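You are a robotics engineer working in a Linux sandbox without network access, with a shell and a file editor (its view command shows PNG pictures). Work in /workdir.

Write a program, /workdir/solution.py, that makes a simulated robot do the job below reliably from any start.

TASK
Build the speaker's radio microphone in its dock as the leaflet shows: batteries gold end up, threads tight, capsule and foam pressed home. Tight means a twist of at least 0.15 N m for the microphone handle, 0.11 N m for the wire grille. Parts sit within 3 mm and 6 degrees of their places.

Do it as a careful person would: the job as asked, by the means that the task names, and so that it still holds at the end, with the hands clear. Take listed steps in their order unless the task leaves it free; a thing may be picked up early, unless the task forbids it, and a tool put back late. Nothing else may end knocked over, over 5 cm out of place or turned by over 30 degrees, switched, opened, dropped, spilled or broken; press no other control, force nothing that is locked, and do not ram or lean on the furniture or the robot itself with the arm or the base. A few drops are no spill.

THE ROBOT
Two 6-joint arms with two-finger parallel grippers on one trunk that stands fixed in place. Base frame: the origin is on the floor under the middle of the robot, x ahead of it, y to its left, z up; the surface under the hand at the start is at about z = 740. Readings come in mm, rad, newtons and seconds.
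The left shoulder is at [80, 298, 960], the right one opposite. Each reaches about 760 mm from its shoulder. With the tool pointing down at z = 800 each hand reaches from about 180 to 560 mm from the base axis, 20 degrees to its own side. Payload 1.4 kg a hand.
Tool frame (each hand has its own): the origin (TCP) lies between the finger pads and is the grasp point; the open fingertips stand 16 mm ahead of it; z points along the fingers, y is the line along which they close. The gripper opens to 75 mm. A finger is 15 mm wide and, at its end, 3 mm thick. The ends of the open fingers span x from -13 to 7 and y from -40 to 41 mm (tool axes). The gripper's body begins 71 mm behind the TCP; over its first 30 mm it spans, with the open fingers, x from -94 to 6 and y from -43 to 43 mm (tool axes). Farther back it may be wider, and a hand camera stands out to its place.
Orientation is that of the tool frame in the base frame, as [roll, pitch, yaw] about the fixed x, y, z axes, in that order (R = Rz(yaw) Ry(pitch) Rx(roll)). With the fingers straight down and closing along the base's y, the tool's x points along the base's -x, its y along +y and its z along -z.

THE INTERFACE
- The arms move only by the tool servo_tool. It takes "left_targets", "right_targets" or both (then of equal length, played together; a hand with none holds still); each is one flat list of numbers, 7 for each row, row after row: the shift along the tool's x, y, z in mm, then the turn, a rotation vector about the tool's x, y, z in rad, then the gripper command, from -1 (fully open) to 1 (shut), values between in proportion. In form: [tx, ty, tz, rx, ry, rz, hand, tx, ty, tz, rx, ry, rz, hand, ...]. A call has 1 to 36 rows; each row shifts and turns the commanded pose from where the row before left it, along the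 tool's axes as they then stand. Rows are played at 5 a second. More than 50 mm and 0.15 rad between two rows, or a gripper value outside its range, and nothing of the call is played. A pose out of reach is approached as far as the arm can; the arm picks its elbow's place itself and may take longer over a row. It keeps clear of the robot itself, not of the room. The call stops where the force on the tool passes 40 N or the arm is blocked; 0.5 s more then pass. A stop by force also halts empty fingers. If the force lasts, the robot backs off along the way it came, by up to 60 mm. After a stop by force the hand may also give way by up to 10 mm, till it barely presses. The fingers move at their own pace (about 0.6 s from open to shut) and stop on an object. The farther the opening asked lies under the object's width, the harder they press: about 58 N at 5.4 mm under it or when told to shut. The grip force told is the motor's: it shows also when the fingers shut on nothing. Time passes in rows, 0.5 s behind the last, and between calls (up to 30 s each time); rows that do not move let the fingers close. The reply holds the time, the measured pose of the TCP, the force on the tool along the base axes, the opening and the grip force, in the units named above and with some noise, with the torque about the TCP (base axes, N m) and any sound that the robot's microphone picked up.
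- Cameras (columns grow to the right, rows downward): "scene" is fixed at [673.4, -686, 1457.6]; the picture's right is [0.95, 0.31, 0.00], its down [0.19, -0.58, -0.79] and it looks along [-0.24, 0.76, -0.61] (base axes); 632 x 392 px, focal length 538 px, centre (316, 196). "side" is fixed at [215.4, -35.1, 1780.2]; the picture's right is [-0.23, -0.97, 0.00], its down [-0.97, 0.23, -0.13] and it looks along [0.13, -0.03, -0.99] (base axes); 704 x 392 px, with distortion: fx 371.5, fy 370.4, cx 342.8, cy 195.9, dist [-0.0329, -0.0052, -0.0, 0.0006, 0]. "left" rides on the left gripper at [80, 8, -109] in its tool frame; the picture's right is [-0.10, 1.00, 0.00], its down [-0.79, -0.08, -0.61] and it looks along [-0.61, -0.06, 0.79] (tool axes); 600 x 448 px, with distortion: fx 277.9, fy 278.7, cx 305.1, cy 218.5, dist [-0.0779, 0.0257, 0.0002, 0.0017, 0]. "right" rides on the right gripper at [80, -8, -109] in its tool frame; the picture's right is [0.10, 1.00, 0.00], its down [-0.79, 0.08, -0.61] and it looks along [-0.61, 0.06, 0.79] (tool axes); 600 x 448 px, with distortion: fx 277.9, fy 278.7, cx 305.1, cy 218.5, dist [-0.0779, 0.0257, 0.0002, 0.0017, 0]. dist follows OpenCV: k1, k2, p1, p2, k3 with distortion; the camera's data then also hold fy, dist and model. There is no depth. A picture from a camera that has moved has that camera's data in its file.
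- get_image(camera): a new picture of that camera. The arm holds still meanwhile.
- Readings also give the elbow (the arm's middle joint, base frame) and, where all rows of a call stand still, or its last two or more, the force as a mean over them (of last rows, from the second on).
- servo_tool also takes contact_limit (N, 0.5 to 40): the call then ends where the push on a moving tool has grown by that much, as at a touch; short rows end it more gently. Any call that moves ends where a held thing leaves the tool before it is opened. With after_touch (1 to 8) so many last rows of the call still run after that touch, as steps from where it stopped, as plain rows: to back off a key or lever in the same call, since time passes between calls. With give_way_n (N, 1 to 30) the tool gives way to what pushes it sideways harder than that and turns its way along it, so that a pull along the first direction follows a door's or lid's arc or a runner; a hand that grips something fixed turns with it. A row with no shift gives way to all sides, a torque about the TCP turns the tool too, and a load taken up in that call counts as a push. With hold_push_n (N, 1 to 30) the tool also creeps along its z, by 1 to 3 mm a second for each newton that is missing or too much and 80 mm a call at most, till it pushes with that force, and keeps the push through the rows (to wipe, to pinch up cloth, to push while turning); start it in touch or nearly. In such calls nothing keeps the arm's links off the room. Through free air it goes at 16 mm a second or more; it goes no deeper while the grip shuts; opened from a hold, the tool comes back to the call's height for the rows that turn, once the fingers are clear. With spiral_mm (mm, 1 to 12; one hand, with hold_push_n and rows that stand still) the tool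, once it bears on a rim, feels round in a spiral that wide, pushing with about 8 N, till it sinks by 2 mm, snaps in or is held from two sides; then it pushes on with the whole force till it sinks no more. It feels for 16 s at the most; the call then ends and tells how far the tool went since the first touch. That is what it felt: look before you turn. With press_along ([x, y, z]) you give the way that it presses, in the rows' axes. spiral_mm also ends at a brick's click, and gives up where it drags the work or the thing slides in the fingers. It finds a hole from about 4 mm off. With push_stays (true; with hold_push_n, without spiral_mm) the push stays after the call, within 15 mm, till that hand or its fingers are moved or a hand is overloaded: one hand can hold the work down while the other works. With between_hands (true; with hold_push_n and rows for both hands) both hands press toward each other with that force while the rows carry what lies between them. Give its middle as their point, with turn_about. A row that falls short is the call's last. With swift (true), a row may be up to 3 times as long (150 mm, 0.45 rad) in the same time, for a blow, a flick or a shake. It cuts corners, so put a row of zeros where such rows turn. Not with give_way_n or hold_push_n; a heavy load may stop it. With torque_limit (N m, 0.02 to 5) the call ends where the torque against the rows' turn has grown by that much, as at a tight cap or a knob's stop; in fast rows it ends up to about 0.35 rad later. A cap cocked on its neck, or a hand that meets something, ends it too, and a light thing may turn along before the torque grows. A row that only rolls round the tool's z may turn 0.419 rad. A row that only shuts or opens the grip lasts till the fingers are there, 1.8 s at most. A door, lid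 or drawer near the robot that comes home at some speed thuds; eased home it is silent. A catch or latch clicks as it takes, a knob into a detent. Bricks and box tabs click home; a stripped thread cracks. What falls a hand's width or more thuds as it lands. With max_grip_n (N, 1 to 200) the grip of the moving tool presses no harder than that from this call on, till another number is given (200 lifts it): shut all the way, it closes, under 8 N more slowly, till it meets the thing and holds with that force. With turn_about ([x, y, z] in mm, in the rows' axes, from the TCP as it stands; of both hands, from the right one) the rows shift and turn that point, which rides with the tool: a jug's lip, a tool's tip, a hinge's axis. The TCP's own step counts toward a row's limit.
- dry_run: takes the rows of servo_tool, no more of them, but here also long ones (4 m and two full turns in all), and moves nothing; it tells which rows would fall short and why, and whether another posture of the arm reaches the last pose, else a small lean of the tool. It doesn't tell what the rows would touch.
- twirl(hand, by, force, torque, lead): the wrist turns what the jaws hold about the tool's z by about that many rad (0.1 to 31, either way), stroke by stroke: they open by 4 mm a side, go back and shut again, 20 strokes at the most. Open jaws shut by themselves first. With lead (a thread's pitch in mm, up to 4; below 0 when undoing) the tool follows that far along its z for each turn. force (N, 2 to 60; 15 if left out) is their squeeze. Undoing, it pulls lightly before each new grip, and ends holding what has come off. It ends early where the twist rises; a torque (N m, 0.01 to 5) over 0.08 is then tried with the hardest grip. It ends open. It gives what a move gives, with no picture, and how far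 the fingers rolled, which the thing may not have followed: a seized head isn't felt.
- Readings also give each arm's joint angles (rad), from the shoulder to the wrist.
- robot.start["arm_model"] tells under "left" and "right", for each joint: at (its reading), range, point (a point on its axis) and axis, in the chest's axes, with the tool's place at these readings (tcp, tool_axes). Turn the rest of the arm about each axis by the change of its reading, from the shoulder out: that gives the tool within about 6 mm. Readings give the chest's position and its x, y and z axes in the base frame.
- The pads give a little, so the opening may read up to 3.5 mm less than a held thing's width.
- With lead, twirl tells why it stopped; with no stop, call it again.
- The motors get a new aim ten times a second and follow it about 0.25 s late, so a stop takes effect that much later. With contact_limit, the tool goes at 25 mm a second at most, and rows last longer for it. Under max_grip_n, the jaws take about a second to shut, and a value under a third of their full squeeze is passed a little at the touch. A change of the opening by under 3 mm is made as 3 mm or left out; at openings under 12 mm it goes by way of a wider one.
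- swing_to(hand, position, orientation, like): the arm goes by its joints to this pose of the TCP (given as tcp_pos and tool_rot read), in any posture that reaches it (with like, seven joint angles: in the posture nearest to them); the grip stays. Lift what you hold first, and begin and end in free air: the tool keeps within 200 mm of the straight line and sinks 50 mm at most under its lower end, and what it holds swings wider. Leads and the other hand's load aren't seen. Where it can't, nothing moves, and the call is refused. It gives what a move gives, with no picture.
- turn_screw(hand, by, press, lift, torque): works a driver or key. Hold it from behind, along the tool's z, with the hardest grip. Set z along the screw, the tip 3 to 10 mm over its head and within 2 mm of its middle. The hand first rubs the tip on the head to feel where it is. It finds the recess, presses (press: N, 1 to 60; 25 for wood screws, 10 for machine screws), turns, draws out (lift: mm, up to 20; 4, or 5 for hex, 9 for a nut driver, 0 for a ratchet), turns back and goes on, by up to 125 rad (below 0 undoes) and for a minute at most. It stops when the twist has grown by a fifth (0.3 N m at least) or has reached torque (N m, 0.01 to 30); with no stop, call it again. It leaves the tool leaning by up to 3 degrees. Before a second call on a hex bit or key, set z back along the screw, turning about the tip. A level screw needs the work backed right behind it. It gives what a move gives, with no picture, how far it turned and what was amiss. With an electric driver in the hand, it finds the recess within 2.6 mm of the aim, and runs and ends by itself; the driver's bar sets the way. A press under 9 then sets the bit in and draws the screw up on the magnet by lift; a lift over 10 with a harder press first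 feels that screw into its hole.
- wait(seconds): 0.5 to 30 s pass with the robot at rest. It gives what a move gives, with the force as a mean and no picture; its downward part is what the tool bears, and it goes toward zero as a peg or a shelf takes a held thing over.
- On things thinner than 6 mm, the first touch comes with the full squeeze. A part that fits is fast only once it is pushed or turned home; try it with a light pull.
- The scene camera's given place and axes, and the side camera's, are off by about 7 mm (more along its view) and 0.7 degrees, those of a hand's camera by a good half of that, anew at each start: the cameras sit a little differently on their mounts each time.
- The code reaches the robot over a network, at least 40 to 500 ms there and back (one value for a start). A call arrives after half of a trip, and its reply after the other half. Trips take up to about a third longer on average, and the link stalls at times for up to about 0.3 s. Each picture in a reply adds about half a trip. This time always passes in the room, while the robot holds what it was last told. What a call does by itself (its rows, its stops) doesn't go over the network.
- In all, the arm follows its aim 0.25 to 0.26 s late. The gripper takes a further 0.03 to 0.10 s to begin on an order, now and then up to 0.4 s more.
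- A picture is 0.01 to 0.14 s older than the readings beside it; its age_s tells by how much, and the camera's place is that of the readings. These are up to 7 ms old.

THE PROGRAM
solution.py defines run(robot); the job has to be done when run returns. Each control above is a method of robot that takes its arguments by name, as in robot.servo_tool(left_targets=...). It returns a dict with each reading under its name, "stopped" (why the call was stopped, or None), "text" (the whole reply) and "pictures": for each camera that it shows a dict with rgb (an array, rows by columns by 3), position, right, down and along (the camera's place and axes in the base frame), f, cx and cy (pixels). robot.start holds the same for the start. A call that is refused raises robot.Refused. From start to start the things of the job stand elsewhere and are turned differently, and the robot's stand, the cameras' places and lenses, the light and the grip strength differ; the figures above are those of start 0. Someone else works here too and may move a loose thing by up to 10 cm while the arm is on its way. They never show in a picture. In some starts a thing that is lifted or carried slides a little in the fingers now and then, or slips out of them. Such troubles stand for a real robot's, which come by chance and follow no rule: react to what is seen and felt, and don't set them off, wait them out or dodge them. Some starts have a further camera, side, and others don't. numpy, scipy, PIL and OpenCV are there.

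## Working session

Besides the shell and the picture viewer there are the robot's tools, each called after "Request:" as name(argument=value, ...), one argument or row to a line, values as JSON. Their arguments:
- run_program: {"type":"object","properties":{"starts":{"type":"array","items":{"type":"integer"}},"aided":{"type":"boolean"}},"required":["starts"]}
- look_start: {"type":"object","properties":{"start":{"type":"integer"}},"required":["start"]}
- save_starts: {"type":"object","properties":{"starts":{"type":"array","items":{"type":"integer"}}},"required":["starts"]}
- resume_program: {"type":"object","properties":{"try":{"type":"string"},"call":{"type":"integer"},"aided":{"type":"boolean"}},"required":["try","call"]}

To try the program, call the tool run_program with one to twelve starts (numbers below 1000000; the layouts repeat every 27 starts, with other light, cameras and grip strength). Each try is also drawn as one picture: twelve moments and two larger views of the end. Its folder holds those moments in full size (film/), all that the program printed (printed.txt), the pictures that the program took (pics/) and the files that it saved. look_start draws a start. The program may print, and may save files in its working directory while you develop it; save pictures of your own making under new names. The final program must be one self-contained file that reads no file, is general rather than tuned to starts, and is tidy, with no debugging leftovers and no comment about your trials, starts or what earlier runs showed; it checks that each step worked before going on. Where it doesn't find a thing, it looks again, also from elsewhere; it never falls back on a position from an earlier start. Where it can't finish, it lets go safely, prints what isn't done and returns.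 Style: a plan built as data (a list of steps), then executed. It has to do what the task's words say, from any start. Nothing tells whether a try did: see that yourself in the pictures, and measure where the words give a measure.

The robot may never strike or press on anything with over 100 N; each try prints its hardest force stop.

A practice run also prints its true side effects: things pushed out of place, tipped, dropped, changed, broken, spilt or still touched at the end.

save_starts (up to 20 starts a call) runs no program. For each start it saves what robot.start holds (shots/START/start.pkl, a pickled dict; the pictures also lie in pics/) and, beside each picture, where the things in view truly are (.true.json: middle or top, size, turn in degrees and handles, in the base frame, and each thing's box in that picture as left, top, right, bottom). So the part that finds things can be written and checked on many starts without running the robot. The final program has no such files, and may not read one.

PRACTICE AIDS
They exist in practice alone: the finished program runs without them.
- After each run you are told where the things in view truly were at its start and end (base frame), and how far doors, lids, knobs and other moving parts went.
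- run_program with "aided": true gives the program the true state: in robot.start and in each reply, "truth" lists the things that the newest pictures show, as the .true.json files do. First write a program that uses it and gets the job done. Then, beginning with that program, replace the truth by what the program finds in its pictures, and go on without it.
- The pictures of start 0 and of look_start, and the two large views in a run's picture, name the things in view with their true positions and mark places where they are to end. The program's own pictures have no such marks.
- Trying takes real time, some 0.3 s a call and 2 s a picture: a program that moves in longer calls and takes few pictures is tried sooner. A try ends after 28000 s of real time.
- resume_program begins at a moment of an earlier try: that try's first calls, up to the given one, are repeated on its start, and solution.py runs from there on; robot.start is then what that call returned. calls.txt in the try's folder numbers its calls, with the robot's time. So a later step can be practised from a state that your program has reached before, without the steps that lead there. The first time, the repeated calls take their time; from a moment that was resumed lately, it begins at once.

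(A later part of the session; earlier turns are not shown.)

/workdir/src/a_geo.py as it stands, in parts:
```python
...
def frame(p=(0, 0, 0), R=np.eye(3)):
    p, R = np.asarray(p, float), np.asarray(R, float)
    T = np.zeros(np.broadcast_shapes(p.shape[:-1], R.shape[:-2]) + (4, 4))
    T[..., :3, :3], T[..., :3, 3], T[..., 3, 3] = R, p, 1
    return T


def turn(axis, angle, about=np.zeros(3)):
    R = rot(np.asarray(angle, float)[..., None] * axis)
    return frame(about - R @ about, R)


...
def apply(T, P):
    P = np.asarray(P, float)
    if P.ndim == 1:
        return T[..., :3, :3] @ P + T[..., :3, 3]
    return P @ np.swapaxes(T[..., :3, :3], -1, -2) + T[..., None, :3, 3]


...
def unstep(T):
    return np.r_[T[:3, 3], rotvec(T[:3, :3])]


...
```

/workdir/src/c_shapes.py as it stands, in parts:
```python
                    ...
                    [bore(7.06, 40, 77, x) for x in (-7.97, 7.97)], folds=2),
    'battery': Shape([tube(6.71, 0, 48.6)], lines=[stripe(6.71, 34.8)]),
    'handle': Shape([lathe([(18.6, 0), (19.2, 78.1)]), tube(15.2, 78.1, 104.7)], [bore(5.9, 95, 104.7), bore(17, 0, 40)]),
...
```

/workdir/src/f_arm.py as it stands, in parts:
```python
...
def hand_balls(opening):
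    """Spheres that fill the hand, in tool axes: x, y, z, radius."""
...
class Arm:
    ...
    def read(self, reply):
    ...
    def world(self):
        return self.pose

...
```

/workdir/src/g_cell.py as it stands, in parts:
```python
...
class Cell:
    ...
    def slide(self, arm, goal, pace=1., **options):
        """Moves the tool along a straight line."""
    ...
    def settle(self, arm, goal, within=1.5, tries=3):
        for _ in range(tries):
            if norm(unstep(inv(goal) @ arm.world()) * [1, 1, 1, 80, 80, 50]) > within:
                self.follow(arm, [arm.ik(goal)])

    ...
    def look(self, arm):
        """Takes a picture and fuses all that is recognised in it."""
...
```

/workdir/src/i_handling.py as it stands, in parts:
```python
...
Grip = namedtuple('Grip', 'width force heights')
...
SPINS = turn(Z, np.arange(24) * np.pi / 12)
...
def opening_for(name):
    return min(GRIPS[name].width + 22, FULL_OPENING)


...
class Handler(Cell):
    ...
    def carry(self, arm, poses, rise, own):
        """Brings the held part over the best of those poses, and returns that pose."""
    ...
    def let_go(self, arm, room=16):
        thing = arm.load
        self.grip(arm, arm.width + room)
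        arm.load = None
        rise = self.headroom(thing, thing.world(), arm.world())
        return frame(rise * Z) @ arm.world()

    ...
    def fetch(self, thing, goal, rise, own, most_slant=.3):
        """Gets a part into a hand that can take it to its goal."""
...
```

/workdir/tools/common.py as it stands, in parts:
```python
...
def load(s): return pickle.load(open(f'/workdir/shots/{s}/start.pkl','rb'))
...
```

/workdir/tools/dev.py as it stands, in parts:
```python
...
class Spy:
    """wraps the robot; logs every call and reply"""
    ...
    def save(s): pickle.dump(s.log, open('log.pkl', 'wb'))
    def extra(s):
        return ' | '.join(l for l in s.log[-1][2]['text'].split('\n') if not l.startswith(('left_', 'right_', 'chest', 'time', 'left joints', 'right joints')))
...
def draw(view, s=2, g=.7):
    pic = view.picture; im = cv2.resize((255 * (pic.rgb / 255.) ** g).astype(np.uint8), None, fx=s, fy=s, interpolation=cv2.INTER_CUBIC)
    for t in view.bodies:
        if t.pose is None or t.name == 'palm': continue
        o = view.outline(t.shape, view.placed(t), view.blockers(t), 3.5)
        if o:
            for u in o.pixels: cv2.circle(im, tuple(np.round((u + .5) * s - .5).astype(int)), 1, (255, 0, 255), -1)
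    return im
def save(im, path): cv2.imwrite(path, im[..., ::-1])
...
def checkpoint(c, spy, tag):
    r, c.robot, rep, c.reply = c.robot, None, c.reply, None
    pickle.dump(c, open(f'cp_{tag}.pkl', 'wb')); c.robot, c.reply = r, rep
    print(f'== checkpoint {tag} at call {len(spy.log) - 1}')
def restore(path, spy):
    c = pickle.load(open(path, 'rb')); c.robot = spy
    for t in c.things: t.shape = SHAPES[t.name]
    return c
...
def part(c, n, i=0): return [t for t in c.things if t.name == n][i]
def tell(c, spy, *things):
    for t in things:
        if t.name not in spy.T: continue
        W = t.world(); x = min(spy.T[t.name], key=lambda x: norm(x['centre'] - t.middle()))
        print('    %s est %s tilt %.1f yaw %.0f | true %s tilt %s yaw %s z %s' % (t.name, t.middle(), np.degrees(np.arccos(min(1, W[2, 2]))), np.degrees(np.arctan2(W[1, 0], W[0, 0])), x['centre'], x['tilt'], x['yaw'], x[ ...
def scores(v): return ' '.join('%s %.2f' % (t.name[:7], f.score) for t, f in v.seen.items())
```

```bash
cd /workdir && cat src/i_handling.py tools/dev.py solution.py
```

```text
# ---------------------------------------------------------------- picking and placing

Grip = namedtuple('Grip', 'width force heights')
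GRIPS = {
    'dock': Grip(62, 58, [25]), 'barrel': Grip(36, 45, [52, 40]), 'battery': Grip(13.4, 25, [42, 26]),
    'handle': Grip(38, 58, [66, 42]), 'six-sided ring': Grip(44, 25, [5]), 'channel ring': Grip(39.7, 10, [5]),
    'capsule': Grip(22.4, 45, [20]), 'grille': Grip(47.4, 40, [28]), 'foam': Grip(58.5, 12, [22]),
}
SPINS = turn(Z, np.arange(24) * np.pi / 12)
PITCHES = np.radians([0, 7, -7, *range(15, 136, 15), *range(-15, -136, -15)])
PAD_SPOTS = [(0, 0), (0, 6), (0, 11), (2, 13), (-2, 13)]
HOP = 6.


def grasps(name):
    """Tool poses on a part, by spin and kind, with each kind's cost and its slant to the part's axis."""
    kinds = [(h, pitch, x, ahead) for h in GRIPS[name].heights for pitch in PITCHES for x, ahead in PAD_SPOTS]
    h, pitch, x, ahead = np.transpose(kinds)
    G = frame(h[:, None] * Z) @ turn(Y, pitch) @ DOWN @ frame(-np.c_[x, 0 * x, ahead])
    return SPINS[:, None] @ G, ahead / 12 + .1 * (h != h[0]), np.abs(pitch)


def opening_for(name):
    return min(GRIPS[name].width + 22, FULL_OPENING)


def resting(shape, place, heading=0., slope=0.):
    """A pose on the table: the shape's middle over `place`, its axis leaning by `slope` toward `heading`."""
    R = turn(Z, heading) @ turn(Y, slope)
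    return frame([*place[:2], TABLE - apply(R, shape.points - shape.middle)[:, 2].min()]) @ R @ frame(-shape.middle)


class Handler(Cell):
    """Picks parts up, and sets them down elsewhere where no single grasp serves."""

    def strain(self, arm, T, rise, opening):
        """A cost for working at each tool pose and `rise` above it; endless where that cannot be done."""
        balls = hand_balls(opening)
        lowest = (T[..., 2, :3] @ balls[:, :3].T - balls[:, 3] * np.where(balls[:, 3] > 4, 1.5, 1)).min(-1)
        fine = (lowest + T[..., 2, 3] > TABLE + .4) & (T[..., 2, 2] < .05)
        rise = np.broadcast_to(rise, fine.shape)[fine]
        room = np.minimum(arm.room(arm.ik(T[fine])), arm.room(arm.ik(frame(rise[:, None] * Z) @ T[fine])))
        cost = np.full(fine.shape, np.inf)
        cost[fine] = np.where(room > .03, 8 * np.maximum(.15 - room, 0) + 2 * (1 + T[fine][:, 2, 2]), np.inf)
        return cost

    def crowding(self, arm, T, rise, opening, own, load=None):
        """A cost for the nearness of other things on the way down to each tool pose."""
        gap = np.full(len(T), np.inf)
        for share in (0, .5, 1):
            q = np.nan_to_num(arm.ik(frame(share * np.reshape(rise, (-1, 1)) * Z) @ T))
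            gap = np.minimum(gap, self.clearance(arm, q, opening, own, load, alone=True))
        return np.where(gap > 3, np.maximum(14 - gap, 0) / 5, np.inf)

    def headroom(self, thing, W, T):
        """How far the hand must rise for its fingertips to clear the thing."""
        top = apply(W, thing.shape.skin)[..., 2].max(-1)
        return np.maximum(top - apply(T, [[-6, 0, 15], [7, 0, 15]])[..., 2].min(-1) + 14, 40)

    def free_spots(self, thing, room):
        """Places on the table among the things, with the gap that a thing's middle would have there."""
        xs, ys = (np.arange(self.low[i] + room, self.high[i] - room, 15) for i in (0, 1))
        P = np.stack(np.meshgrid(xs, ys, [TABLE + 5]), -1).reshape(-1, 3)
        gaps = [norm((P - t.middle())[:, :2]) - t.shape.radius - 25 * (t.name == 'dock') if t.world()[2, 2] > .9 and t.name in PARTS
                else t.shape.gap(apply(inv(t.world()), P))
                for t in self.things if t.pose is not None and t is not thing and not t.parent]
        return P, np.min(gaps, 0)

    def way_stations(self, thing):
        """Poses in which a part may be set down to be taken anew: upright, or lying at any heading."""
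        P, gap = self.free_spots(thing, 25)
        gap = gap - max(thing.shape.size, 30)
        reach = np.sort([norm((P - arm.base.pose[:3, 3])[:, :2]) for arm in self.arms], 0)
        cost = np.maximum(45 - gap, 0) / 12 + np.maximum(reach[1] - 430, 0) / 120 + np.abs(reach[0] - 380) / 150
        cost[gap < 8] = np.inf
        stations = []
        for rank in range(8):
            i = cost.argmin()
            if np.isfinite(cost[i]):
                extra = max(45 - gap[i], 0) / 12
                stations.append((resting(thing.shape, P[i]), extra))
                if rank < 3 and self.may_lie(thing):
                    stations += [(resting(thing.shape, P[i], heading, np.pi / 2), extra)
                                 for heading in np.arange(8) * np.pi / 4]
                cost[norm(P - P[i]) < 70] = np.inf
        return stations

    def may_lie(self, thing):
        return thing.name in ('barrel', 'battery', 'handle', 'capsule', 'foam', 'grille') and thing.world()[2, 2] < .9

    def choose(self, thing, goal, rise, own, most_slant):
        """The arm and grasp that bring a part to its goal in the fewest hops, and its next stop if it needs one."""
        G, grasp_cost, slant = grasps(thing.name)
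        opening, W, folds = opening_for(thing.name), thing.world(), thing.shape.folds
        if folds == 6:
            G = G.copy()
            grasp_cost = np.where(np.arange(24)[:, None] % 4 == 2, grasp_cost, np.inf)
        keyed = thing.name == 'barrel'

        def strains(pose, least_rise):
            T = pose @ G
            lift = np.maximum(self.headroom(thing, pose, T), least_rise)
            return np.array([self.strain(arm, T, lift, opening) for arm in self.arms]), lift

        now, lift = strains(W, 0)
        now = now + grasp_cost
        end, end_lift = strains(goal, rise)
        end = end + np.where(slant <= most_slant, 30 * slant ** 2, np.inf)
        for a, arm in enumerate(self.arms):
            i = np.isfinite(end[a])
            if i.any():
                end[a][i] += self.crowding(arm, (goal @ G)[i], end_lift[i], GRIPS[thing.name].width + 8, own + [thing])
        free_end = end.min(1, keepdims=True)
        targets = [(None, np.tile(np.minimum(end[:, :12], end[:, 12:]), (1, 2, 1)) if keyed else free_end)]
        if not (now + targets[0][1]).min() < HOP:
            stations = self.way_stations(thing)
            at = [strains(pose, 0)[0].min(1, keepdims=True) + extra for pose, extra in stations]
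            onward, base = free_end, np.min(grasp_cost * np.ones((24, 1)), 0)
            for _ in range(2):
                rest = [(cost + base + onward).min() + HOP for cost in at]
                onward = np.min([free_end] + [cost + r for cost, r in zip(at, rest)], 0)
            targets += [(pose, cost + r) for (pose, _), cost, r in zip(stations, at, rest)]
        costs = np.array([np.broadcast_to(cost, now.shape) for _, cost in targets])
        total = (now + costs.min(0)).ravel()
        order, best, best_cost = np.argsort(total), None, np.inf
        for first in range(0, len(order), 150):
            batch = order[first:first + 150]
            batch = batch[total[batch] < best_cost]
            for a, arm in enumerate(self.arms):
                i = batch[batch // G[..., 0, 0].size == a]
                if len(i):
                    _, spin, kind = np.unravel_index(i, now.shape)
                    cost = total[i] + self.crowding(arm, W @ G[spin, kind], lift[spin, kind], opening, [thing])
                    k = cost.argmin()
                    if cost[k] < best_cost:
                        stop = targets[costs[:, a, spin[k], kind[k]].argmin()][0]
                        best, best_cost = (arm, G[spin[k], kind[k]], stop), cost[k]
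        if best is None:
            raise Setback(f'no hand can take the {thing.name}')
        return best

    def pick(self, arm, thing, grasp):
        grip = GRIPS[thing.name]
        self.park(self.other(arm))
        arm.opening = opening_for(thing.name)
        planned = thing.world() @ grasp
        lift = frame(self.headroom(thing, thing.world(), planned) * Z)
        self.travel(arm, arm.ik(lift @ planned))
        thing.loosen([2, 2, .1, 0, 0, .03], frame(thing.middle()))
        self.look(arm)
        goal = thing.world() @ grasp
        self.settle(arm, lift @ goal, 4, 1)
        self.slide(arm, goal, .5)
        self.settle(arm, goal, 2.2)
        self.grip(arm, 0, max_grip_n=grip.force)
        held = inv(arm.world()) @ thing.world()
        axis = held[:3, 2]
        held = turn(np.cross(axis, unit(axis * [1, 0, 1])), 1., apply(held, thing.shape.middle)) @ held
        held[1, 3] = 0
        thing.put(arm, held, [1.5, .3, 1.5, .01, .05, .03], frame())
        arm.load = thing
        self.slide(arm, lift @ goal, .5)
        self.settle(arm, lift @ goal, 5, 2)
        return self.look(arm)

    def carry(self, arm, poses, rise, own):
        """Brings the held part over the best of those poses, and returns that pose."""
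        thing = arm.load
        T = poses @ inv(thing.pose)
        rise = np.maximum(self.headroom(thing, poses, T), rise)
        cost = self.strain(arm, T, rise, arm.width)
        fine = np.isfinite(cost)
        if fine.any():
            cost[fine] += self.crowding(arm, T[fine], rise[fine], arm.width + 8, own)
            cost[fine] += .3 * np.abs(arm.ik(T[fine])[:, 5])
        i = cost.argmin()
        if not np.isfinite(cost[i]):
            raise Setback(f'the {thing.name} cannot be put there as it is held')
        self.travel(arm, arm.ik(frame(rise[i] * Z) @ T[i]))
        return poses[i]

    def let_go(self, arm, room=16):
        thing = arm.load
        self.grip(arm, arm.width + room)
        arm.load = None
        rise = self.headroom(thing, thing.world(), arm.world())
        return frame(rise * Z) @ arm.world()

    def set_down(self, arm, pose):
        thing = arm.load
        pose = self.carry(arm, pose @ SPINS, 40, [])
        self.look(arm)
        goal = pose @ inv(thing.pose)
        self.slide(arm, frame(8 * Z) @ goal, .5)
        self.slide(arm, frame(-2.5 * Z) @ goal, .15, free=False)
        self.follow(arm, [arm.q], free=False, push=WEIGHTS.get(thing.name, 0))
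        above = self.let_go(arm)
        thing.lay(pose, 3, .06)
        self.slide(arm, above, .5)
        return self.look(arm)

    def fetch(self, thing, goal, rise, own, most_slant=.3):
        """Gets a part into a hand that can take it to its goal."""
        for _ in range(5):
            arm, grasp, stop = self.choose(thing, goal, rise, own, most_slant)
            self.pick(arm, thing, grasp)
            if stop is None:
                return arm
            self.set_down(arm, stop)
        raise Setback(f'the {thing.name} does not come into a fit grasp')

    def measure_field(self):
        P = np.vstack([apply(t.world(), t.shape.skin) if t.world()[2, 2] > .9 else t.middle()
                       for t in self.things if t.pose is not None])
        self.low, self.high = P[:, :2].min(0), P[:, :2].max(0)

    def site(self, dock):
        """A free place where one arm reaches the microphone's top from straight above."""
        P, gap = self.free_spots(dock, 50)
        reach = np.min([norm((P - arm.base.pose[:3, 3])[:, :2]) for arm in self.arms], 0)
        parts = np.array([t.middle() for t in self.things if t.name in PARTS and t.pose is not None])
        cost = (np.maximum(reach - 320, 0) + np.maximum(270 - reach, 0)) / 20 + np.maximum(100 - gap, 0) / 12
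        cost += np.maximum(290 - P[:, 0], 0) / 15 + norm(P[:, None] - parts).mean(1) / 100
        return frame([*P[np.where(gap > 64, cost, np.inf).argmin(), :2], TABLE])
# development harness: loads src/*.py into one namespace, adds logging and truth helpers
import glob, pickle, time, sys, os
import types
if 'mic' not in sys.modules:
    sys.modules['mic'] = types.ModuleType('mic')
    for _f in sorted(glob.glob('/workdir/src/*.py')): exec(compile(open(_f).read(), _f, 'exec'), sys.modules['mic'].__dict__)
from mic import *
import mic
np.set_printoptions(precision=1, suppress=True, linewidth=170)
LONG = {'microphone dock': 'dock', 'battery barrel': 'barrel', 'slim battery': 'battery', 'six-sided ring': 'six-sided ring', 'channel ring': 'channel ring', 'microphone handle': 'handle', 'microphone capsule': 'capsule', 'wire grille': 'grille', 'foam windscreen': 'foam', 'cell holder': 'cell holder', 'capsule holder': 'capsule holder'}
def tpose(t):
    n = LONG[t['name']]; S = SHAPES[n]; yaw = np.radians(t['yaw'])
    if t['tilt'] < 45: return frame([*t['centre'][:2], t['foot_top_z'][0]]) @ turn(Z, yaw)
    c = np.array(t['centre'], float); c[2] = 740 + S.radius
    return frame(c) @ turn(Z, yaw + np.pi) @ turn(Y, np.pi / 2) @ frame(-S.middle)
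class Spy:
    """wraps the robot; logs every call and reply"""
    def __init__(s, robot):
        s.robot, s.start, s.Refused, s.log, s.T = robot, robot.start, robot.Refused, [('start', {}, robot.start)], {}
        s.note(robot.start)
    def note(s, r):
        t = r.get('truth') or []
        for n in set(x['name'] for x in t):
            if n in LONG: s.T[LONG[n]] = [x for x in t if x['name'] == n]
    def __getattr__(s, name):
        def f(**k):
            r = getattr(s.robot, name)(**k); s.log.append((name, k, r)); s.note(r)
            if r.get('stopped'): print('   [%d] stopped: %s' % (len(s.log) - 1, r['stopped']))
            return r
        return f
    def save(s): pickle.dump(s.log, open('log.pkl', 'wb'))
    def extra(s):
        return ' | '.join(l for l in s.log[-1][2]['text'].split('\n') if not l.startswith(('left_', 'right_', 'chest', 'time', 'left joints', 'right joints')))
class Replay:
    """plays a log back as a robot"""
    class Refused(Exception): pass
    def __init__(s, path): s.log = pickle.load(open(path, 'rb')); s.start = s.log[0][2]; s.i = 0
    def __getattr__(s, name):
        def f(**k):
            s.i += 1; assert s.log[s.i][0] == name, (s.i, name, s.log[s.i][0]); return s.log[s.i][2]
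        return f
def seed(cell, truth, spread=8):
    for t in truth or []:
        if t['name'] in LONG:
            same = [x for x in cell.things if x.name == LONG[t['name']]]; T = tpose(t)
            if any(x.pose is not None and (len(same) == 1 or norm(x.world()[:3, 3] - T[:3, 3]) < 35) for x in same): continue
            for x in same:
                if x.pose is None: x.lay(T, spread, .05); break
def draw(view, s=2, g=.7):
    pic = view.picture; im = cv2.resize((255 * (pic.rgb / 255.) ** g).astype(np.uint8), None, fx=s, fy=s, interpolation=cv2.INTER_CUBIC)
    for t in view.bodies:
        if t.pose is None or t.name == 'palm': continue
        o = view.outline(t.shape, view.placed(t), view.blockers(t), 3.5)
        if o:
            for u in o.pixels: cv2.circle(im, tuple(np.round((u + .5) * s - .5).astype(int)), 1, (255, 0, 255), -1)
    return im
def save(im, path): cv2.imwrite(path, im[..., ::-1])
def sheet(ims, cols, path):
    h = max(i.shape[0] for i in ims); w = max(i.shape[1] for i in ims); S = np.zeros(((len(ims) + cols - 1) // cols * h, cols * w, 3), np.uint8)
    for n, i in enumerate(ims): S[n // cols * h:n // cols * h + i.shape[0], n % cols * w:n % cols * w + i.shape[1]] = i
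    save(S, path)
def replay_views(path, seeding=True):
    """feeds a log's readings and pictures through the estimator (no grasps)"""
    R = Replay(path); c = Cell(R); seed(c, R.start.get('truth'))
    for i, (name, k, r) in enumerate(R.log[1:], 1):
        if name == 'get_image':
            if k['camera'] not in ('left', 'right'): continue
            R.i = i - 1; v = c.look(c.arms[k['camera'] == 'right']); yield c, v, r; seed(c, r.get('truth'))
        elif 'left_tcp_pos' in r:
            for a in c.arms: a.read(r)

def checkpoint(c, spy, tag):
    r, c.robot, rep, c.reply = c.robot, None, c.reply, None
    pickle.dump(c, open(f'cp_{tag}.pkl', 'wb')); c.robot, c.reply = r, rep
    print(f'== checkpoint {tag} at call {len(spy.log) - 1}')
def restore(path, spy):
    c = pickle.load(open(path, 'rb')); c.robot = spy
    for t in c.things: t.shape = SHAPES[t.name]
    return c
def aided_survey(c, spy):
    seed(c, spy.start.get('truth'))
    for a in c.arms: c.park(a)
    for a in c.arms:
        for T in c.survey_poses(a):
            q = a.ik(T)
            if a.room(q) > .02: c.travel(a, q); c.look(a); seed(c, spy.log[-1][2].get('truth'))
        c.park(a)
    c.measure_field()
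def part(c, n, i=0): return [t for t in c.things if t.name == n][i]
def tell(c, spy, *things):
    for t in things:
        if t.name not in spy.T: continue
        W = t.world(); x = min(spy.T[t.name], key=lambda x: norm(x['centre'] - t.middle()))
        print('    %s est %s tilt %.1f yaw %.0f | true %s tilt %s yaw %s z %s' % (t.name, t.middle(), np.degrees(np.arccos(min(1, W[2, 2]))), np.degrees(np.arctan2(W[1, 0], W[0, 0])), x['centre'], x['tilt'], x['yaw'], x['foot_top_z']))
def scores(v): return ' '.join('%s %.2f' % (t.name[:7], f.score) for t, f in v.seen.items())
exec(open('/workdir/tools/dev.py').read())
def run(robot):
    sys.stdout=open('out.txt','w',buffering=1)
    spy=Spy(robot); c=Handler(spy)
    try:
        aided_survey(c,spy); checkpoint(c,spy,'survey')
        dock,barrel=part(c,'dock'),part(c,'barrel')
        site=c.site(dock); print('site',site[:3,3],c.low,c.high)
        t=time.process_time(); a=c.fetch(dock,site,40,[],.9); print(a.name,a.width,time.process_time()-t); tell(c,spy,dock)
        print(c.call('wait',seconds=1)[a.name+'_mean force'])
        v=c.set_down(a,site); print(scores(v)); tell(c,spy,dock); checkpoint(c,spy,'dock')
        seat=dock.world()@frame(8*Z)
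        a=c.fetch(barrel,seat,40,[dock]); print(a.name,a.width); tell(c,spy,barrel)
        pose=c.carry(a,seat@SPINS[::12],40,[dock]); v=c.look(a); print(scores(v)); tell(c,spy,barrel,dock); save(draw(v),'v1.png')
        k=inv(seat)@pose; 
        def at(h): return dock.world()@frame((8+h)*Z)@k@inv(barrel.pose)
        c.slide(a,at(27),.3); c.settle(a,at(27),1.2); v=c.look(a); print(scores(v)); tell(c,spy,barrel,dock); save(draw(v),'v2.png')
        checkpoint(c,spy,'barrel_over')
        for h in (22,18,14,10,5,0,-5,-10):
            c.slide(a,at(h),.1,free=False); print(h,unstep(inv(at(0))@a.world())*[1,1,1,57,57,57],a.force,spy.extra())
        v=c.look(a); print(scores(v)); tell(c,spy,barrel,dock); save(draw(v),'v3.png')
    finally: spy.save()
```

```bash
cd /workdir && cat runs/012_start16/out.txt && sed -n 28,36p runs/012_start16/calls.txt && ls runs/012_start16 runs/012_start16/film && python3 -c "
import pickle
L=pickle.load(open('runs/012_start16/log.pkl','rb'))
import numpy as np
np.set_printoptions(precision=2,suppress=True,linewidth=170)
for i in range(29,38):
    n,k,r=L[i]
    print(i,n,{a:(np.reshape(b,(-1,7)).sum(0),len(b)//7) if isinstance(b,list) else b for a,b in k.items()})
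    if 'right_tcp_pos' in r: print('   ',r['right_tcp_pos'],r['right_tool_rot'],r['right_force'],r['right_gripper_width'],r['stopped'])
print(L[31][2]['text'])
"
```

```text
== checkpoint survey at call 28
site [ 379.6 -104.9  740. ] [ 179.6 -349.9] [528.6 184.9]
   [31] stopped: stopped in row 3 (right hand): the force on the tool passed its limit at 40 N (the readings are from after the stop); the commanded pose is now the measured one
right 61.4 0.5898526739999999
    dock est [403.3 -95.2 782.1] tilt 0.6 yaw -12 | true [404.0, -97.0, 782.0] tilt 1 yaw -12.0 z [766.0, 798.0]
[0.95, 0.18, -9.45]
dock 0.60 cell ho 0.66 foam 0.82 handle 0.75 battery 0.94 capsule 0.70
    dock est [ 380.6 -103.4  755.1] tilt 0.4 yaw 46 | true [382.0, -104.0, 755.0] tilt 0 yaw 46.0 z [740.0, 770.0]
== checkpoint dock at call 48
left 35.0
    barrel est [196.8 -28.7 831.2] tilt 0.1 yaw -150 | true [197.0, -29.0, 831.0] tilt 0 yaw -150.0 z [792.0, 869.0]
barrel 0.78 cell ho 0.55 dock 0.71 foam 0.84 grille 0.00 capsule 0.84 six-sid 0.82 battery 0.59 channel 0.77
    barrel est [ 378.6 -104.4  840.2] tilt 0.4 yaw 45 | true [379.0, -104.0, 840.0] tilt 1 yaw 45.0 z [802.0, 879.0]
    dock est [ 381.2 -103.6  754.7] tilt 0.3 yaw 46 | true [382.0, -104.0, 755.0] tilt 0 yaw 46.0 z [740.0, 770.0]
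dock 0.67 cell ho 0.51 barrel 0.73 foam 0.76 grille 0.11 capsule 0.81 six-sid 0.79 battery 0.67 channel 0.78
    barrel est [ 381.6 -105.1  815.9] tilt 0.4 yaw 46 | true [382.0, -105.0, 816.0] tilt 0 yaw 46.0 z [778.0, 855.0]
    dock est [ 381.3 -103.6  754.7] tilt 0.3 yaw 46 | true [382.0, -104.0, 755.0] tilt 0 yaw 46.0 z [740.0, 770.0]
== checkpoint barrel_over at call 63
22 [ -0.2   0.4 -20.8  -0.2   0.2  -0.1] [ 1.2 -0.8 -0.3] stops so far: 1, the hardest at 40 N
18 [ -0.3   0.  -17.   -0.2   0.2  -0.1] [-0.5  0.3  0. ] stops so far: 1, the hardest at 40 N
14 [ -0.1   0.8 -16.2   0.1   0.2  -0.1] [-1.2  0.3 -1. ] stops so far: 1, the hardest at 40 N
10 [ -0.2   1.2 -10.8  -0.    0.1   0.4] [ 0.6 -0.9  0.5] stops so far: 1, the hardest at 40 N
5 [ 0.1  0.8 -7.2 -0.   0.2  0. ] [-0.6  0.7  0.5] stops so far: 1, the hardest at 40 N
0 [ 0.4  0.7 -2.1 -0.1  0.2  0. ] [-0.1 -0.4 -0.3] stops so far: 1, the hardest at 40 N
-5 [ 0.2  0.8 -1.3 -0.1  0.3  0. ] [ 1.1 -1.8  3.2] stops so far: 1, the hardest at 40 N
-10 [ 0.   0.7 -0.8 -0.1  0.3  0. ] [-0.6  0.5  3.8] stops so far: 1, the hardest at 40 N
dock 0.67 cell ho 0.45 barrel 0.70 foam 0.64 grille 0.18 capsule 0.79 six-sid 0.79 battery 0.79 channel 0.94
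    barrel est [ 381.1 -104.3  787.1] tilt 0.5 yaw 46 | true [382.0, -104.0, 788.0] tilt 0 yaw 46.0 z [749.0, 826.0]
    dock est [ 381.3 -103.7  754.8] tilt 0.2 yaw 46 | true [382.0, -104.0, 755.0] tilt 0 yaw 46.0 z [740.0, 770.0]
28 43.7 s servo_tool
29 47.9 s servo_tool
30 48.2 s get_image
31 50.0 s servo_tool
32 51.0 s servo_tool
33 52.0 s servo_tool
34 53.0 s servo_tool
35 54.6 s servo_tool
36 56.0 s servo_tool
runs/012_start16:
calls.txt
cp_barrel_over.pkl
cp_dock.pkl
cp_survey.pkl
film
film.png
log.pkl
out.txt
pics
printed.txt
solution.py
v1.png
v2.png
v3.png

runs/012_start16/film:
00_0s.png
01_13s.png
02_19s.png
03_32s.png
04_38s.png
05_50s.png
06_56s.png
07_68s.png
08_74s.png
09_91s.png
10_96s.png
11_106s.png
29 servo_tool {'right_targets': (array([ 96.46, 456.5 , 209.99,   0.01,   0.01,  -0.44, -16.  ]), 16)}
    [400.6, -95.6, 802.0] [-3.124, -0.019, 2.679] [-1.0, -0.4, -0.3] 75.0 None
30 get_image {'camera': 'right'}
31 servo_tool {'right_targets': (array([ 0.93, -1.78, 40.62,  0.01,  0.  ,  0.01, -3.  ]), 3)}
    [403.0, -94.0, 774.0] [-3.13, -0.016, 2.679] [-1.0, 0.7, 1.9] 75.0 stopped in row 3 (right hand): the force on the tool passed its limit at 40 N (the readings are from after the stop); the commanded pose is now the measured one
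32 servo_tool {'right_targets': (array([ 1.46, -2.92, 14.45,  0.02, -0.  ,  0.  , -1.  ]), 1)}
    [402.7, -93.6, 773.0] [-3.128, -0.012, 2.676] [1.1, 0.4, 6.1] 75.0 None
33 servo_tool {'right_targets': (array([-0.24, -0.44,  4.97, -0.  , -0.  ,  0.  , -1.  ]), 1)}
    [402.9, -93.7, 773.1] [-3.13, -0.01, 2.676] [1.5, 0.5, 9.4] 75.0 None
34 servo_tool {'right_targets': (array([ 0.64, -1.45,  7.14,  0.  ,  0.  ,  0.  , -1.  ]), 1)}
    [402.8, -94.3, 772.6] [-3.131, -0.01, 2.674] [0.9, -0.3, 12.5] 75.0 None
35 servo_tool {'right_targets': (array([0., 0., 0., 0., 0., 0., 1.]), 1), 'max_grip_n': 58}
    [402.2, -95.3, 773.3] [-3.126, -0.01, 2.674] [1.2, 1.0, 12.2] 61.4 None
36 servo_tool {'right_targets': (array([ -5.84,   9.8 , -53.18,  -0.04,  -0.02,  -0.  ,   3.  ]), 3)}
    [401.2, -96.0, 775.9] [-3.122, -0.014, 2.674] [-0.4, 0.6, -8.2] 61.4 None
37 servo_tool {'right_targets': (array([  0.25,  -0.14, -26.36,  -0.  ,  -0.  ,  -0.  ,   1.  ]), 1)}
    [398.1, -100.7, 797.5] [-3.094, -0.01, 2.674] [0.1, -0.3, -9.1] 61.4 None
time: 50.0
left_tcp_pos: [211.2, 498.1, 1005.3]
left_tool_rot: [3.133, 0.031, -2.281]
left_force: [-0.3, 0.0, 0.7]
left_ft_torque: [0.0, 0.01, 0.0]
left_gripper_width: 75.0
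left_grip_force: 0.1
left_joint angles: [-0.904, 0.054, 0.0, 1.665, 1.391, 1.58, -0.044]
left_elbow: [80.9, 327.1, 1224.1]
right_tcp_pos: [403.0, -94.0, 774.0]
right_tool_rot: [-3.13, -0.016, 2.679]
right_force: [-1.0, 0.7, 1.9]
right_ft_torque: [-0.09, 0.02, 0.02]
right_gripper_width: 75.0
right_grip_force: 0.0
right_joint angles: [0.45, 0.815, 0.0, 1.525, 0.819, 1.566, 0.915]
right_elbow: [251.1, -206.9, 1141.1]
right joints allow a turn about the tool's z of: [1.047, -3.142]
chest position: [0.1, -0.0, 960.0]
chest axes: [[1.0, 0.0, 0.0], [0.0, 1.0, 0.0], [0.0, 0.0, 1.0]]
stops so far: 1, the hardest at 40 N
stopped in row 3 (right hand): the force on the tool passed its limit at 40 N (the readings are from after the stop); the commanded pose is now the measured one
```

View /workdir/start0/pics/000_scene.png

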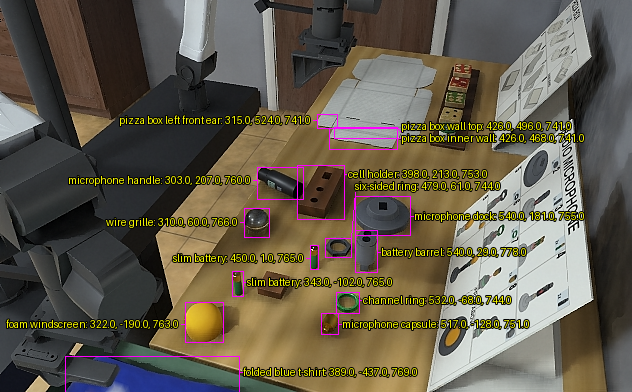

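```bash
cd /workdir && python3 - <<'E'
import re
p='src/i_handling.py'; s=open(p).read()
s=s.replace("""    G = frame(h[:, None] * Z) @ turn(Y, pitch) @ DOWN @ frame(-np.c_[x, 0 * x, ahead])
    return SPINS[:, None] @ G, ahead / 12 + .1 * (h != h[0]), np.abs(pitch)
""","""    G = frame(h[:, None] * Z) @ turn(Y, pitch) @ DOWN @ frame(-np.c_[x, 0 * x, ahead])
    balls = hand_balls(opening_for(name))
    clear = (SHAPES[name].gap(apply(G, balls[:, :3])) - balls[:, 3]).min(1) > 1
    return SPINS[:, None] @ G[clear], (ahead / 12 + .1 * (h != h[0]))[clear], np.abs(pitch)[clear]
""")
s=s.replace("'dock': Grip(62, 58, [25])","'dock': Grip(62, 58, [24])")
open(p,'w').write(s)
E
cat > src/j_mating.py <<'E'
# ---------------------------------------------------------------- joining parts

Seat = namedtuple('Seat', 'host height depth')
SEATS = {
    'barrel': Seat('dock', 9.5, 20.3), 'battery': Seat('barrel', 35, 42), 'handle': Seat('barrel', 67, 17),
    'six-sided ring': Seat('handle', 78.1, 26.6), 'channel ring': Seat('handle', 86.1, 18.6),
    'capsule': Seat('handle', 96.7, 8), 'grille': Seat('handle', 93.9, 10.8), 'foam': Seat('grille', 10, 30),
}


class Builder(Handler):
    def stack(self):
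        dock = self.things[0]
        return [t for t in self.things if t is dock or isinstance(t.parent, Thing)]

    def bring(self, thing, host, seat):
        depth = SEATS[thing.name].depth
        arm = self.fetch(thing, host.world() @ frame(max(depth - 25, 0) * Z) @ seat, min(depth, 25) + 18, self.stack())
        spins = SPINS[::12] if thing.name == 'barrel' else SPINS
        up = frame(max(depth - 25, 0) * Z)
        pose = self.carry(arm, host.world() @ up @ seat @ spins, min(depth, 25) + 18, self.stack())
        return arm, inv(host.world() @ up) @ pose
E
cat > solution.py <<'E'
exec(open('/workdir/tools/dev.py').read())
def run(robot):
    sys.stdout=open('out.txt','w',buffering=1)
    spy=Spy(robot); c=restore('/workdir/runs/012_start16/cp_barrel_over.pkl',spy); c.__class__=Builder
    try:
        dock,barrel=part(c,'dock'),part(c,'barrel'); a=c.arms[0]
        k=inv(dock.world())@barrel.world(); k=turn(Z,0 if k[0,0]>0 else np.pi)
        def at(h): return dock.world()@frame((9.5+h)*Z)@k@inv(barrel.pose)
        c.slide(a,at(15),.1,free=False); c.slide(a,at(-4),.2,free=False)
        print(unstep(inv(at(0))@a.world())*[1,1,1,57,57,57],a.force)
        up=c.let_go(a); barrel.put(dock,frame(9.5*Z)@k,[.4,.4,.5,.01,.01,.02]); c.slide(a,up,.5); v=c.look(a); print(scores(v)); tell(c,spy,barrel,dock)
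        checkpoint(c,spy,'barrel')
        for n,x in ((0,-7.97),(1,7.97)):
            b=part(c,'battery',n)
            a,seat=c.bring(b,barrel,frame([x,0,35])); print(a.name,a.width,unstep(b.pose)); 
            def at(h): return barrel.world()@frame(h*Z)@seat@inv(b.pose)
            v=c.look(a); print(scores(v)); tell(c,spy,b,barrel)
            c.slide(a,at(47),.3); c.settle(a,at(47),1.2); v=c.look(a); print(scores(v)); tell(c,spy,b,barrel); save(draw(v),f'v{n}a.png')
            checkpoint(c,spy,f'bat{n}_over')
            for h in (42,38,34,28,22,17):
                c.slide(a,at(h),.1,free=False); print(h,unstep(inv(at(0))@a.world())*[1,1,1,57,57,57],a.force)
            v=c.look(a); print(scores(v)); tell(c,spy,b,barrel); save(draw(v),f'v{n}b.png')
            up=c.let_go(a,8); print(spy.extra()); b.put(barrel,seat,[.3,.3,6,.01,.01,.02]); c.slide(a,up,.5); v=c.look(a); print(scores(v)); tell(c,spy,b,barrel); print(b.pose[:3,3]); save(draw(v),f'v{n}c.png')
        checkpoint(c,spy,'batteries')
    finally: spy.save()
E
```

```text
(no output)
```

Request:
resume_program(
  try="012_start16",
  call=63,
  aided=true,
)

```text
start 16: the program ran to its end; ended at 173 s after 52 calls; force stops 1, the hardest at 40 N; side effects: none; picture: runs/013_start16/film.png
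truly, at the start (base frame, mm): microphone dock middle [402.0, -94.0, 755.0], turned -11.0 degrees; battery barrel middle [198.0, -29.0, 778.0], turned -150.0 degrees; slim battery middle [522.0, -6.0, 765.0], turned -92.0 degrees; slim battery middle [232.0, 73.0, 765.0], turned 179.0 degrees; six-sided ring middle [446.0, 54.0, 744.0], turned 48.0 degrees; channel ring middle [412.0, -331.0, 744.0], turned 156.0 degrees; microphone handle middle [440.0, 183.0, 760.0], turned -128.0 degrees; microphone capsule middle [501.0, -88.0, 751.0], turned -113.0 degrees; wire grille middle [266.0, -120.0, 766.0], turned -41.0 degrees; foam windscreen middle [495.0, -253.0, 763.0], turned 103.0 degrees; cell holder middle [298.0, 63.0, 753.0], turned -90.0 degrees; capsule holder middle [298.0, -222.0, 748.0], turned -90.0 degrees; pizza box inner wall middle [326.0, 318.0, 741.0], turned to 0.0 degrees (shut 90.0, open 0.0); pizza box wall top middle [326.0, 346.0, 741.0], turned to -0.0 degrees (shut 90.0, open 0.0); pizza box front wall middle [326.0, 374.0, 741.0], turned to -0.0 degrees (shut 90.0, open 0.0); pizza box left front ear middle [215.0, 374.0, 741.0], turned to -0.0 degrees (shut 90.0, open 0.0)
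truly, at the end (base frame, mm): microphone dock middle [382.0, -104.0, 755.0], turned 46.0 degrees; battery barrel middle [382.0, -103.0, 787.0], turned 46.0 degrees; slim battery middle [377.0, -109.0, 813.0], turned 152.0 degrees; slim battery middle [387.0, -98.0, 813.0], turned 130.0 degrees; six-sided ring middle [446.0, 54.0, 744.0], turned 48.0 degrees; channel ring middle [412.0, -331.0, 744.0], turned 156.0 degrees; microphone handle middle [440.0, 183.0, 760.0], turned -128.0 degrees; microphone capsule middle [501.0, -88.0, 751.0], turned -113.0 degrees; wire grille middle [266.0, -120.0, 766.0], turned -41.0 degrees; foam windscreen middle [495.0, -253.0, 763.0], turned 103.0 degrees; capsule holder middle [298.0, -222.0, 748.0], turned -90.0 degrees; cell holder middle [298.0, 63.0, 753.0], turned -90.0 degrees; pizza box left side middle [215.0, 491.0, 741.0], turned to 0.0 degrees (shut 90.0, open 0.0); leaflet middle [672.0, -155.0, 873.0], turned -89.0 degrees; pizza box middle [326.0, 491.0, 741.0], turned 0.0 degrees; pizza box left back ear middle [215.0, 607.0, 741.0], turned to 0.0 degrees (shut 90.0, open 0.0)
truly, parts that move: pizza box inner wall turns from 90 (shut) to 0 (open) degrees: 0 at the start, 0 to 0 on the way, 0 at the end; pizza box wall top turns from 90 (shut) to 0 (open) degrees: -0 at the start, -0 to -0 on the way, -0 at the end; pizza box front wall turns from 90 (shut) to 0 (open) degrees: -0 at the start, -0 to -0 on the way, -0 at the end; pizza box left front ear turns from 90 (shut) to 0 (open) degrees: -0 at the start, -0 to -0 on the way, -0 at the end; pizza box left side turns from 90 (shut) to 0 (open) degrees: 0 at the start, 0 to 0 on the way, 0 at the end; pizza box left back ear turns from 90 (shut) to 0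 (open) degrees: 0 at the start, 0 to 0 on the way, 0 at the end; pizza box right front ear turns from 90 (shut) to 0 (open) degrees: -0 at the start, -0 to -0 on the way, -0 at the end
```

```bash
cd /workdir && cat $(ls -d runs/* | tail -1)/out.txt
```

```text
[-0.3  0.9 -0.  -0.3  0.3 -0.1] [ 0.4 -1.   0.9]
cell ho 0.57 dock 0.71 barrel 0.68 foam 0.90 grille 0.19 capsule 0.84 six-sid 0.85 battery 0.63 channel 0.79
    barrel est [ 381.6 -103.9  787.8] tilt 0.4 yaw 46 | true [382.0, -104.0, 787.0] tilt 0 yaw 46.0 z [749.0, 826.0]
    dock est [ 381.4 -103.7  754.7] tilt 0.2 yaw 46 | true [382.0, -104.0, 755.0] tilt 0 yaw 46.0 z [740.0, 770.0]
== checkpoint barrel at call 5
right 13.2 [-6.   0.5 45.1  2.7  1.5  0.1]
cell ho 0.73 dock 0.58 barrel 0.71 battery 0.95 grille 0.32 handle 0.67 foam 0.90 capsule 0.53 battery 0.66 six-sid 0.90 channel 0.91
    battery est [ 375.4 -111.3  864.6] tilt 0.4 yaw 151 | true [375.0, -111.0, 867.0] tilt 1 yaw 153.0 z [841.0, 892.0]
    barrel est [ 381.6 -104.3  787.5] tilt 0.3 yaw 46 | true [382.0, -104.0, 787.0] tilt 0 yaw 46.0 z [749.0, 826.0]
cell ho 0.72 dock 0.59 barrel 0.72 battery 0.92 grille 0.23 handle 0.70 foam 0.90 battery 0.69 six-sid 0.89 channel 0.79
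    battery est [ 376.1 -110.9  855. ] tilt 0.5 yaw 151 | true [376.0, -111.0, 857.0] tilt 1 yaw 153.0 z [832.0, 883.0]
    barrel est [ 381.6 -104.4  787.5] tilt 0.3 yaw 46 | true [382.0, -104.0, 787.0] tilt 0 yaw 46.0 z [749.0, 826.0]
== checkpoint bat0_over at call 21
42 [  5.1  -1.3 -41.6  -0.1   0.3  -0. ] [-0.4 -0.7  0.6]
38 [  3.7   0.5 -36.1  -0.1   0.3   0. ] [-0.3 -0.1 -0.1]
34 [  3.    0.6 -34.9  -0.1   0.1   0. ] [ 1.1  0.1 -0.6]
28 [  2.1   1.1 -27.1  -0.1  -0.   -0.1] [0.3 0.2 0.3]
22 [  2.    1.2 -21.5  -0.1  -0.1  -0. ] [-0.4 -0.7  0.2]
17 [  3.2  -0.6 -14.6  -0.1   0.2   0.1] [-2.1 -1.1  0.3]
cell ho 0.72 dock 0.58 barrel 0.51 battery 0.62 grille 0.25 handle 0.68 foam 0.90 battery 0.72 six-sid 0.89 channel 0.70
    battery est [ 374.9 -110.8  822.6] tilt 0.6 yaw 151 | true [374.0, -111.0, 825.0] tilt 1 yaw 152.0 z [799.0, 850.0]
    barrel est [ 381.6 -104.6  787.5] tilt 0.3 yaw 46 | true [381.0, -104.0, 788.0] tilt 2 yaw 46.0 z [749.0, 827.0]
stops so far: 1, the hardest at 40 N
cell ho 0.71 dock 0.53 barrel 0.75 grille 0.25 handle 0.66 battery 0.76 capsule 0.57 foam 0.90 battery 0.56 six-sid 0.88 channel 0.87
    battery est [ 376.5 -110.1  815. ] tilt 0.6 yaw 151 | true [377.0, -109.0, 813.0] tilt 0 yaw 152.0 z [788.0, 838.0]
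    barrel est [ 381.7 -104.5  787.6] tilt 0.3 yaw 46 | true [382.0, -103.0, 787.0] tilt 0 yaw 46.0 z [749.0, 826.0]
[-7.9  0.  41.6]
right 13.2 [-0.2 -0.1 39.7  2.5  1.9  0. ]
cell ho 0.74 dock 0.60 barrel 0.70 battery 0.89 handle 0.68 battery 0.85 foam 0.90 six-sid 0.90 capsule 0.72
    battery est [ 389.  -101.8  868.6] tilt 0.2 yaw 136 | true [390.0, -100.0, 868.0] tilt 1 yaw 135.0 z [842.0, 893.0]
    barrel est [ 381.8 -104.6  787.7] tilt 0.2 yaw 46 | true [382.0, -103.0, 787.0] tilt 0 yaw 46.0 z [749.0, 826.0]
cell ho 0.76 dock 0.60 barrel 0.68 battery 0.81 battery 0.57 handle 0.71 foam 0.89 six-sid 0.90 capsule 0.62
    battery est [ 387.7 -100.2  856.1] tilt 0.1 yaw 136 | true [389.0, -98.0, 855.0] tilt 1 yaw 135.0 z [829.0, 880.0]
    barrel est [ 381.9 -104.5  787.7] tilt 0.2 yaw 46 | true [382.0, -103.0, 787.0] tilt 0 yaw 46.0 z [749.0, 826.0]
== checkpoint bat1_over at call 42
42 [  1.9   0.7 -41.7   0.   -0.1   0.1] [-0.5  0.1 -0.4]
38 [  1.5   1.1 -37.3   0.    0.1  -0.2] [ 1.3 -0.2  2.1]
34 [  1.5   0.6 -34.7  -0.1   0.2  -0.1] [-0.3 -0.2 -0.8]
28 [  1.    1.  -28.5  -0.1   0.4  -0.1] [ 0.3 -0.2  0.7]
22 [  1.5   0.6 -22.3  -0.1   0.3  -0.1] [-0.1  0.   0.9]
17 [  1.    0.6 -18.9   0.    0.3  -0.1] [ 0.5 -0.4  0.7]
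cell ho 0.76 dock 0.59 barrel 0.71 battery 0.87 battery 0.55 handle 0.65 foam 0.84 six-sid 0.90 capsule 0.69
    battery est [386.3 -99.1 827.9] tilt 0.5 yaw 136 | true [387.0, -97.0, 826.0] tilt 2 yaw 135.0 z [801.0, 852.0]
    barrel est [ 381.9 -104.5  787.7] tilt 0.2 yaw 46 | true [382.0, -103.0, 788.0] tilt 0 yaw 47.0 z [749.0, 826.0]
stops so far: 1, the hardest at 40 N
cell ho 0.77 dock 0.63 barrel 0.69 handle 0.71 battery 0.75 battery 0.86 foam 0.90 six-sid 0.91 capsule 0.81
    battery est [387.3 -98.7 811.4] tilt 0.2 yaw 136 | true [387.0, -98.0, 813.0] tilt 0 yaw 130.0 z [788.0, 838.0]
    barrel est [ 381.9 -104.6  787.7] tilt 0.2 yaw 46 | true [382.0, -103.0, 787.0] tilt 0 yaw 46.0 z [749.0, 826.0]
[ 8.   0.1 37.9]
== checkpoint batteries at call 52
```

```bash
cd /workdir && python3 - <<'E'
import cv2,numpy as np
d='runs/013_start16/'
ims=[cv2.imread(d+n)[250:750,350:900] for n in ('v0a.png','v0c.png','v1c.png')]
cv2.imwrite('view/a.png',np.hstack(ims))
E
```

```text
(no output)
```

View /workdir/view/a.png

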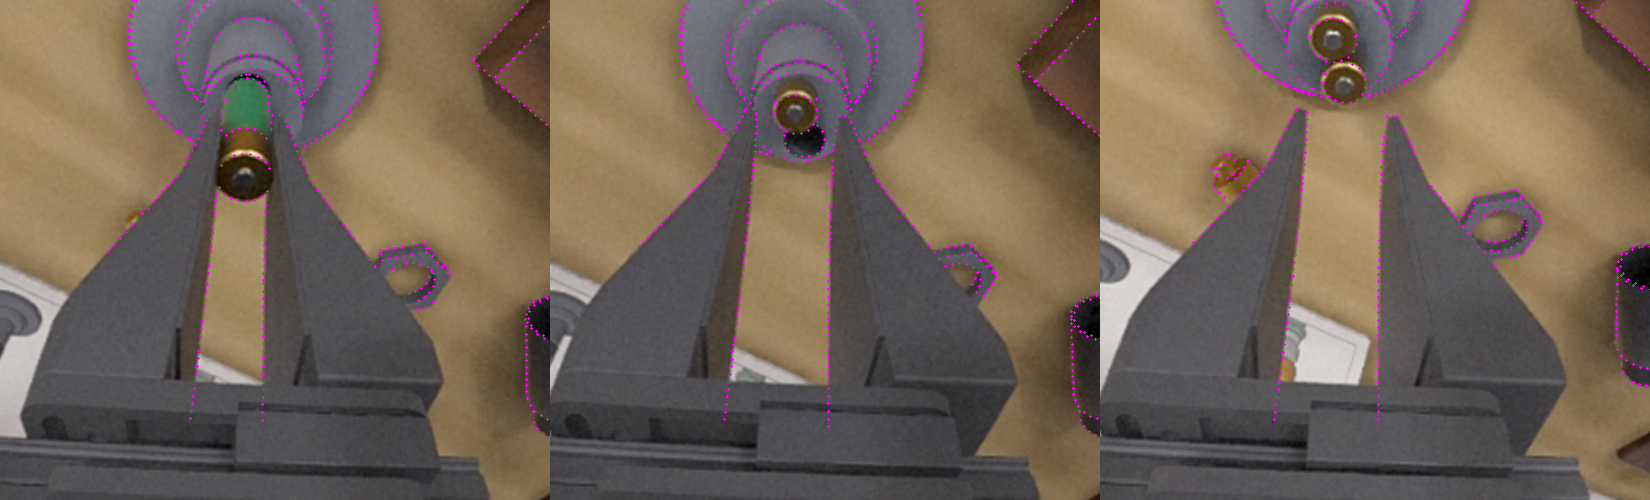

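```bash
cd /workdir && sed -i "s/'battery': Seat('barrel', 35, 42), 'handle': Seat('barrel', 67, 17)/'battery': Seat('barrel', 39, 38), 'handle': Seat('barrel', 67, 22)/" src/j_mating.py && sed -i "s/'battery': Shape(\[tube(6.71, 0, 48.6)\]/'battery': Shape([tube(6.71, 0, 48.6), tube(2.7, 48.6, 50.2)]/" src/c_shapes.py && cat > solution.py <<'E'
exec(open('/workdir/tools/dev.py').read())
def run(robot):
    sys.stdout=open('out.txt','w',buffering=1)
    spy=Spy(robot); c=restore('/workdir/runs/013_start16/cp_batteries.pkl',spy); c.__class__=Builder
    try:
        dock,barrel,b=part(c,'dock'),part(c,'barrel'),part(c,'handle')
        sd=c.set_down
        def set_down(arm,pose):
            print('set down',arm.name,unstep(arm.load.pose),pose[:3,3],pose[:3,2]); tell(c,spy,b); v=sd(arm,pose); print(scores(v)); tell(c,spy,b); return v
        c.set_down=set_down
        a,seat=c.bring(b,barrel,frame([0,0,67])); print(a.name,a.width,unstep(b.pose)); del c.set_down
        def at(h): return barrel.world()@frame(h*Z)@seat@inv(b.pose)
        v=c.look(a); print(scores(v)); tell(c,spy,b,barrel)
        c.slide(a,at(28),.3); c.settle(a,at(28),1.2); v=c.look(a); print(scores(v)); tell(c,spy,b,barrel); save(draw(v),f'va.png')
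        checkpoint(c,spy,f'handle_over')
        for h in (22,16,12,8,4,0,-4):
            c.slide(a,at(h),.1,free=False); print(h,unstep(inv(frame(a.world()[:3,3]*[0,0,1]+at(0)[:3,3]*[1,1,0],at(0)[:3,:3]))@a.world())*[1,1,1,57,57,57],(a.world()-at(0))[2,3].round(1),a.force,spy.extra())
        v=c.look(a); print(scores(v)); tell(c,spy,b,barrel); save(draw(v),f'vb.png')
        print(spy.T['handle'])
        checkpoint(c,spy,'handle_on')
    finally: spy.save()
E
```

```text
(no output)
```

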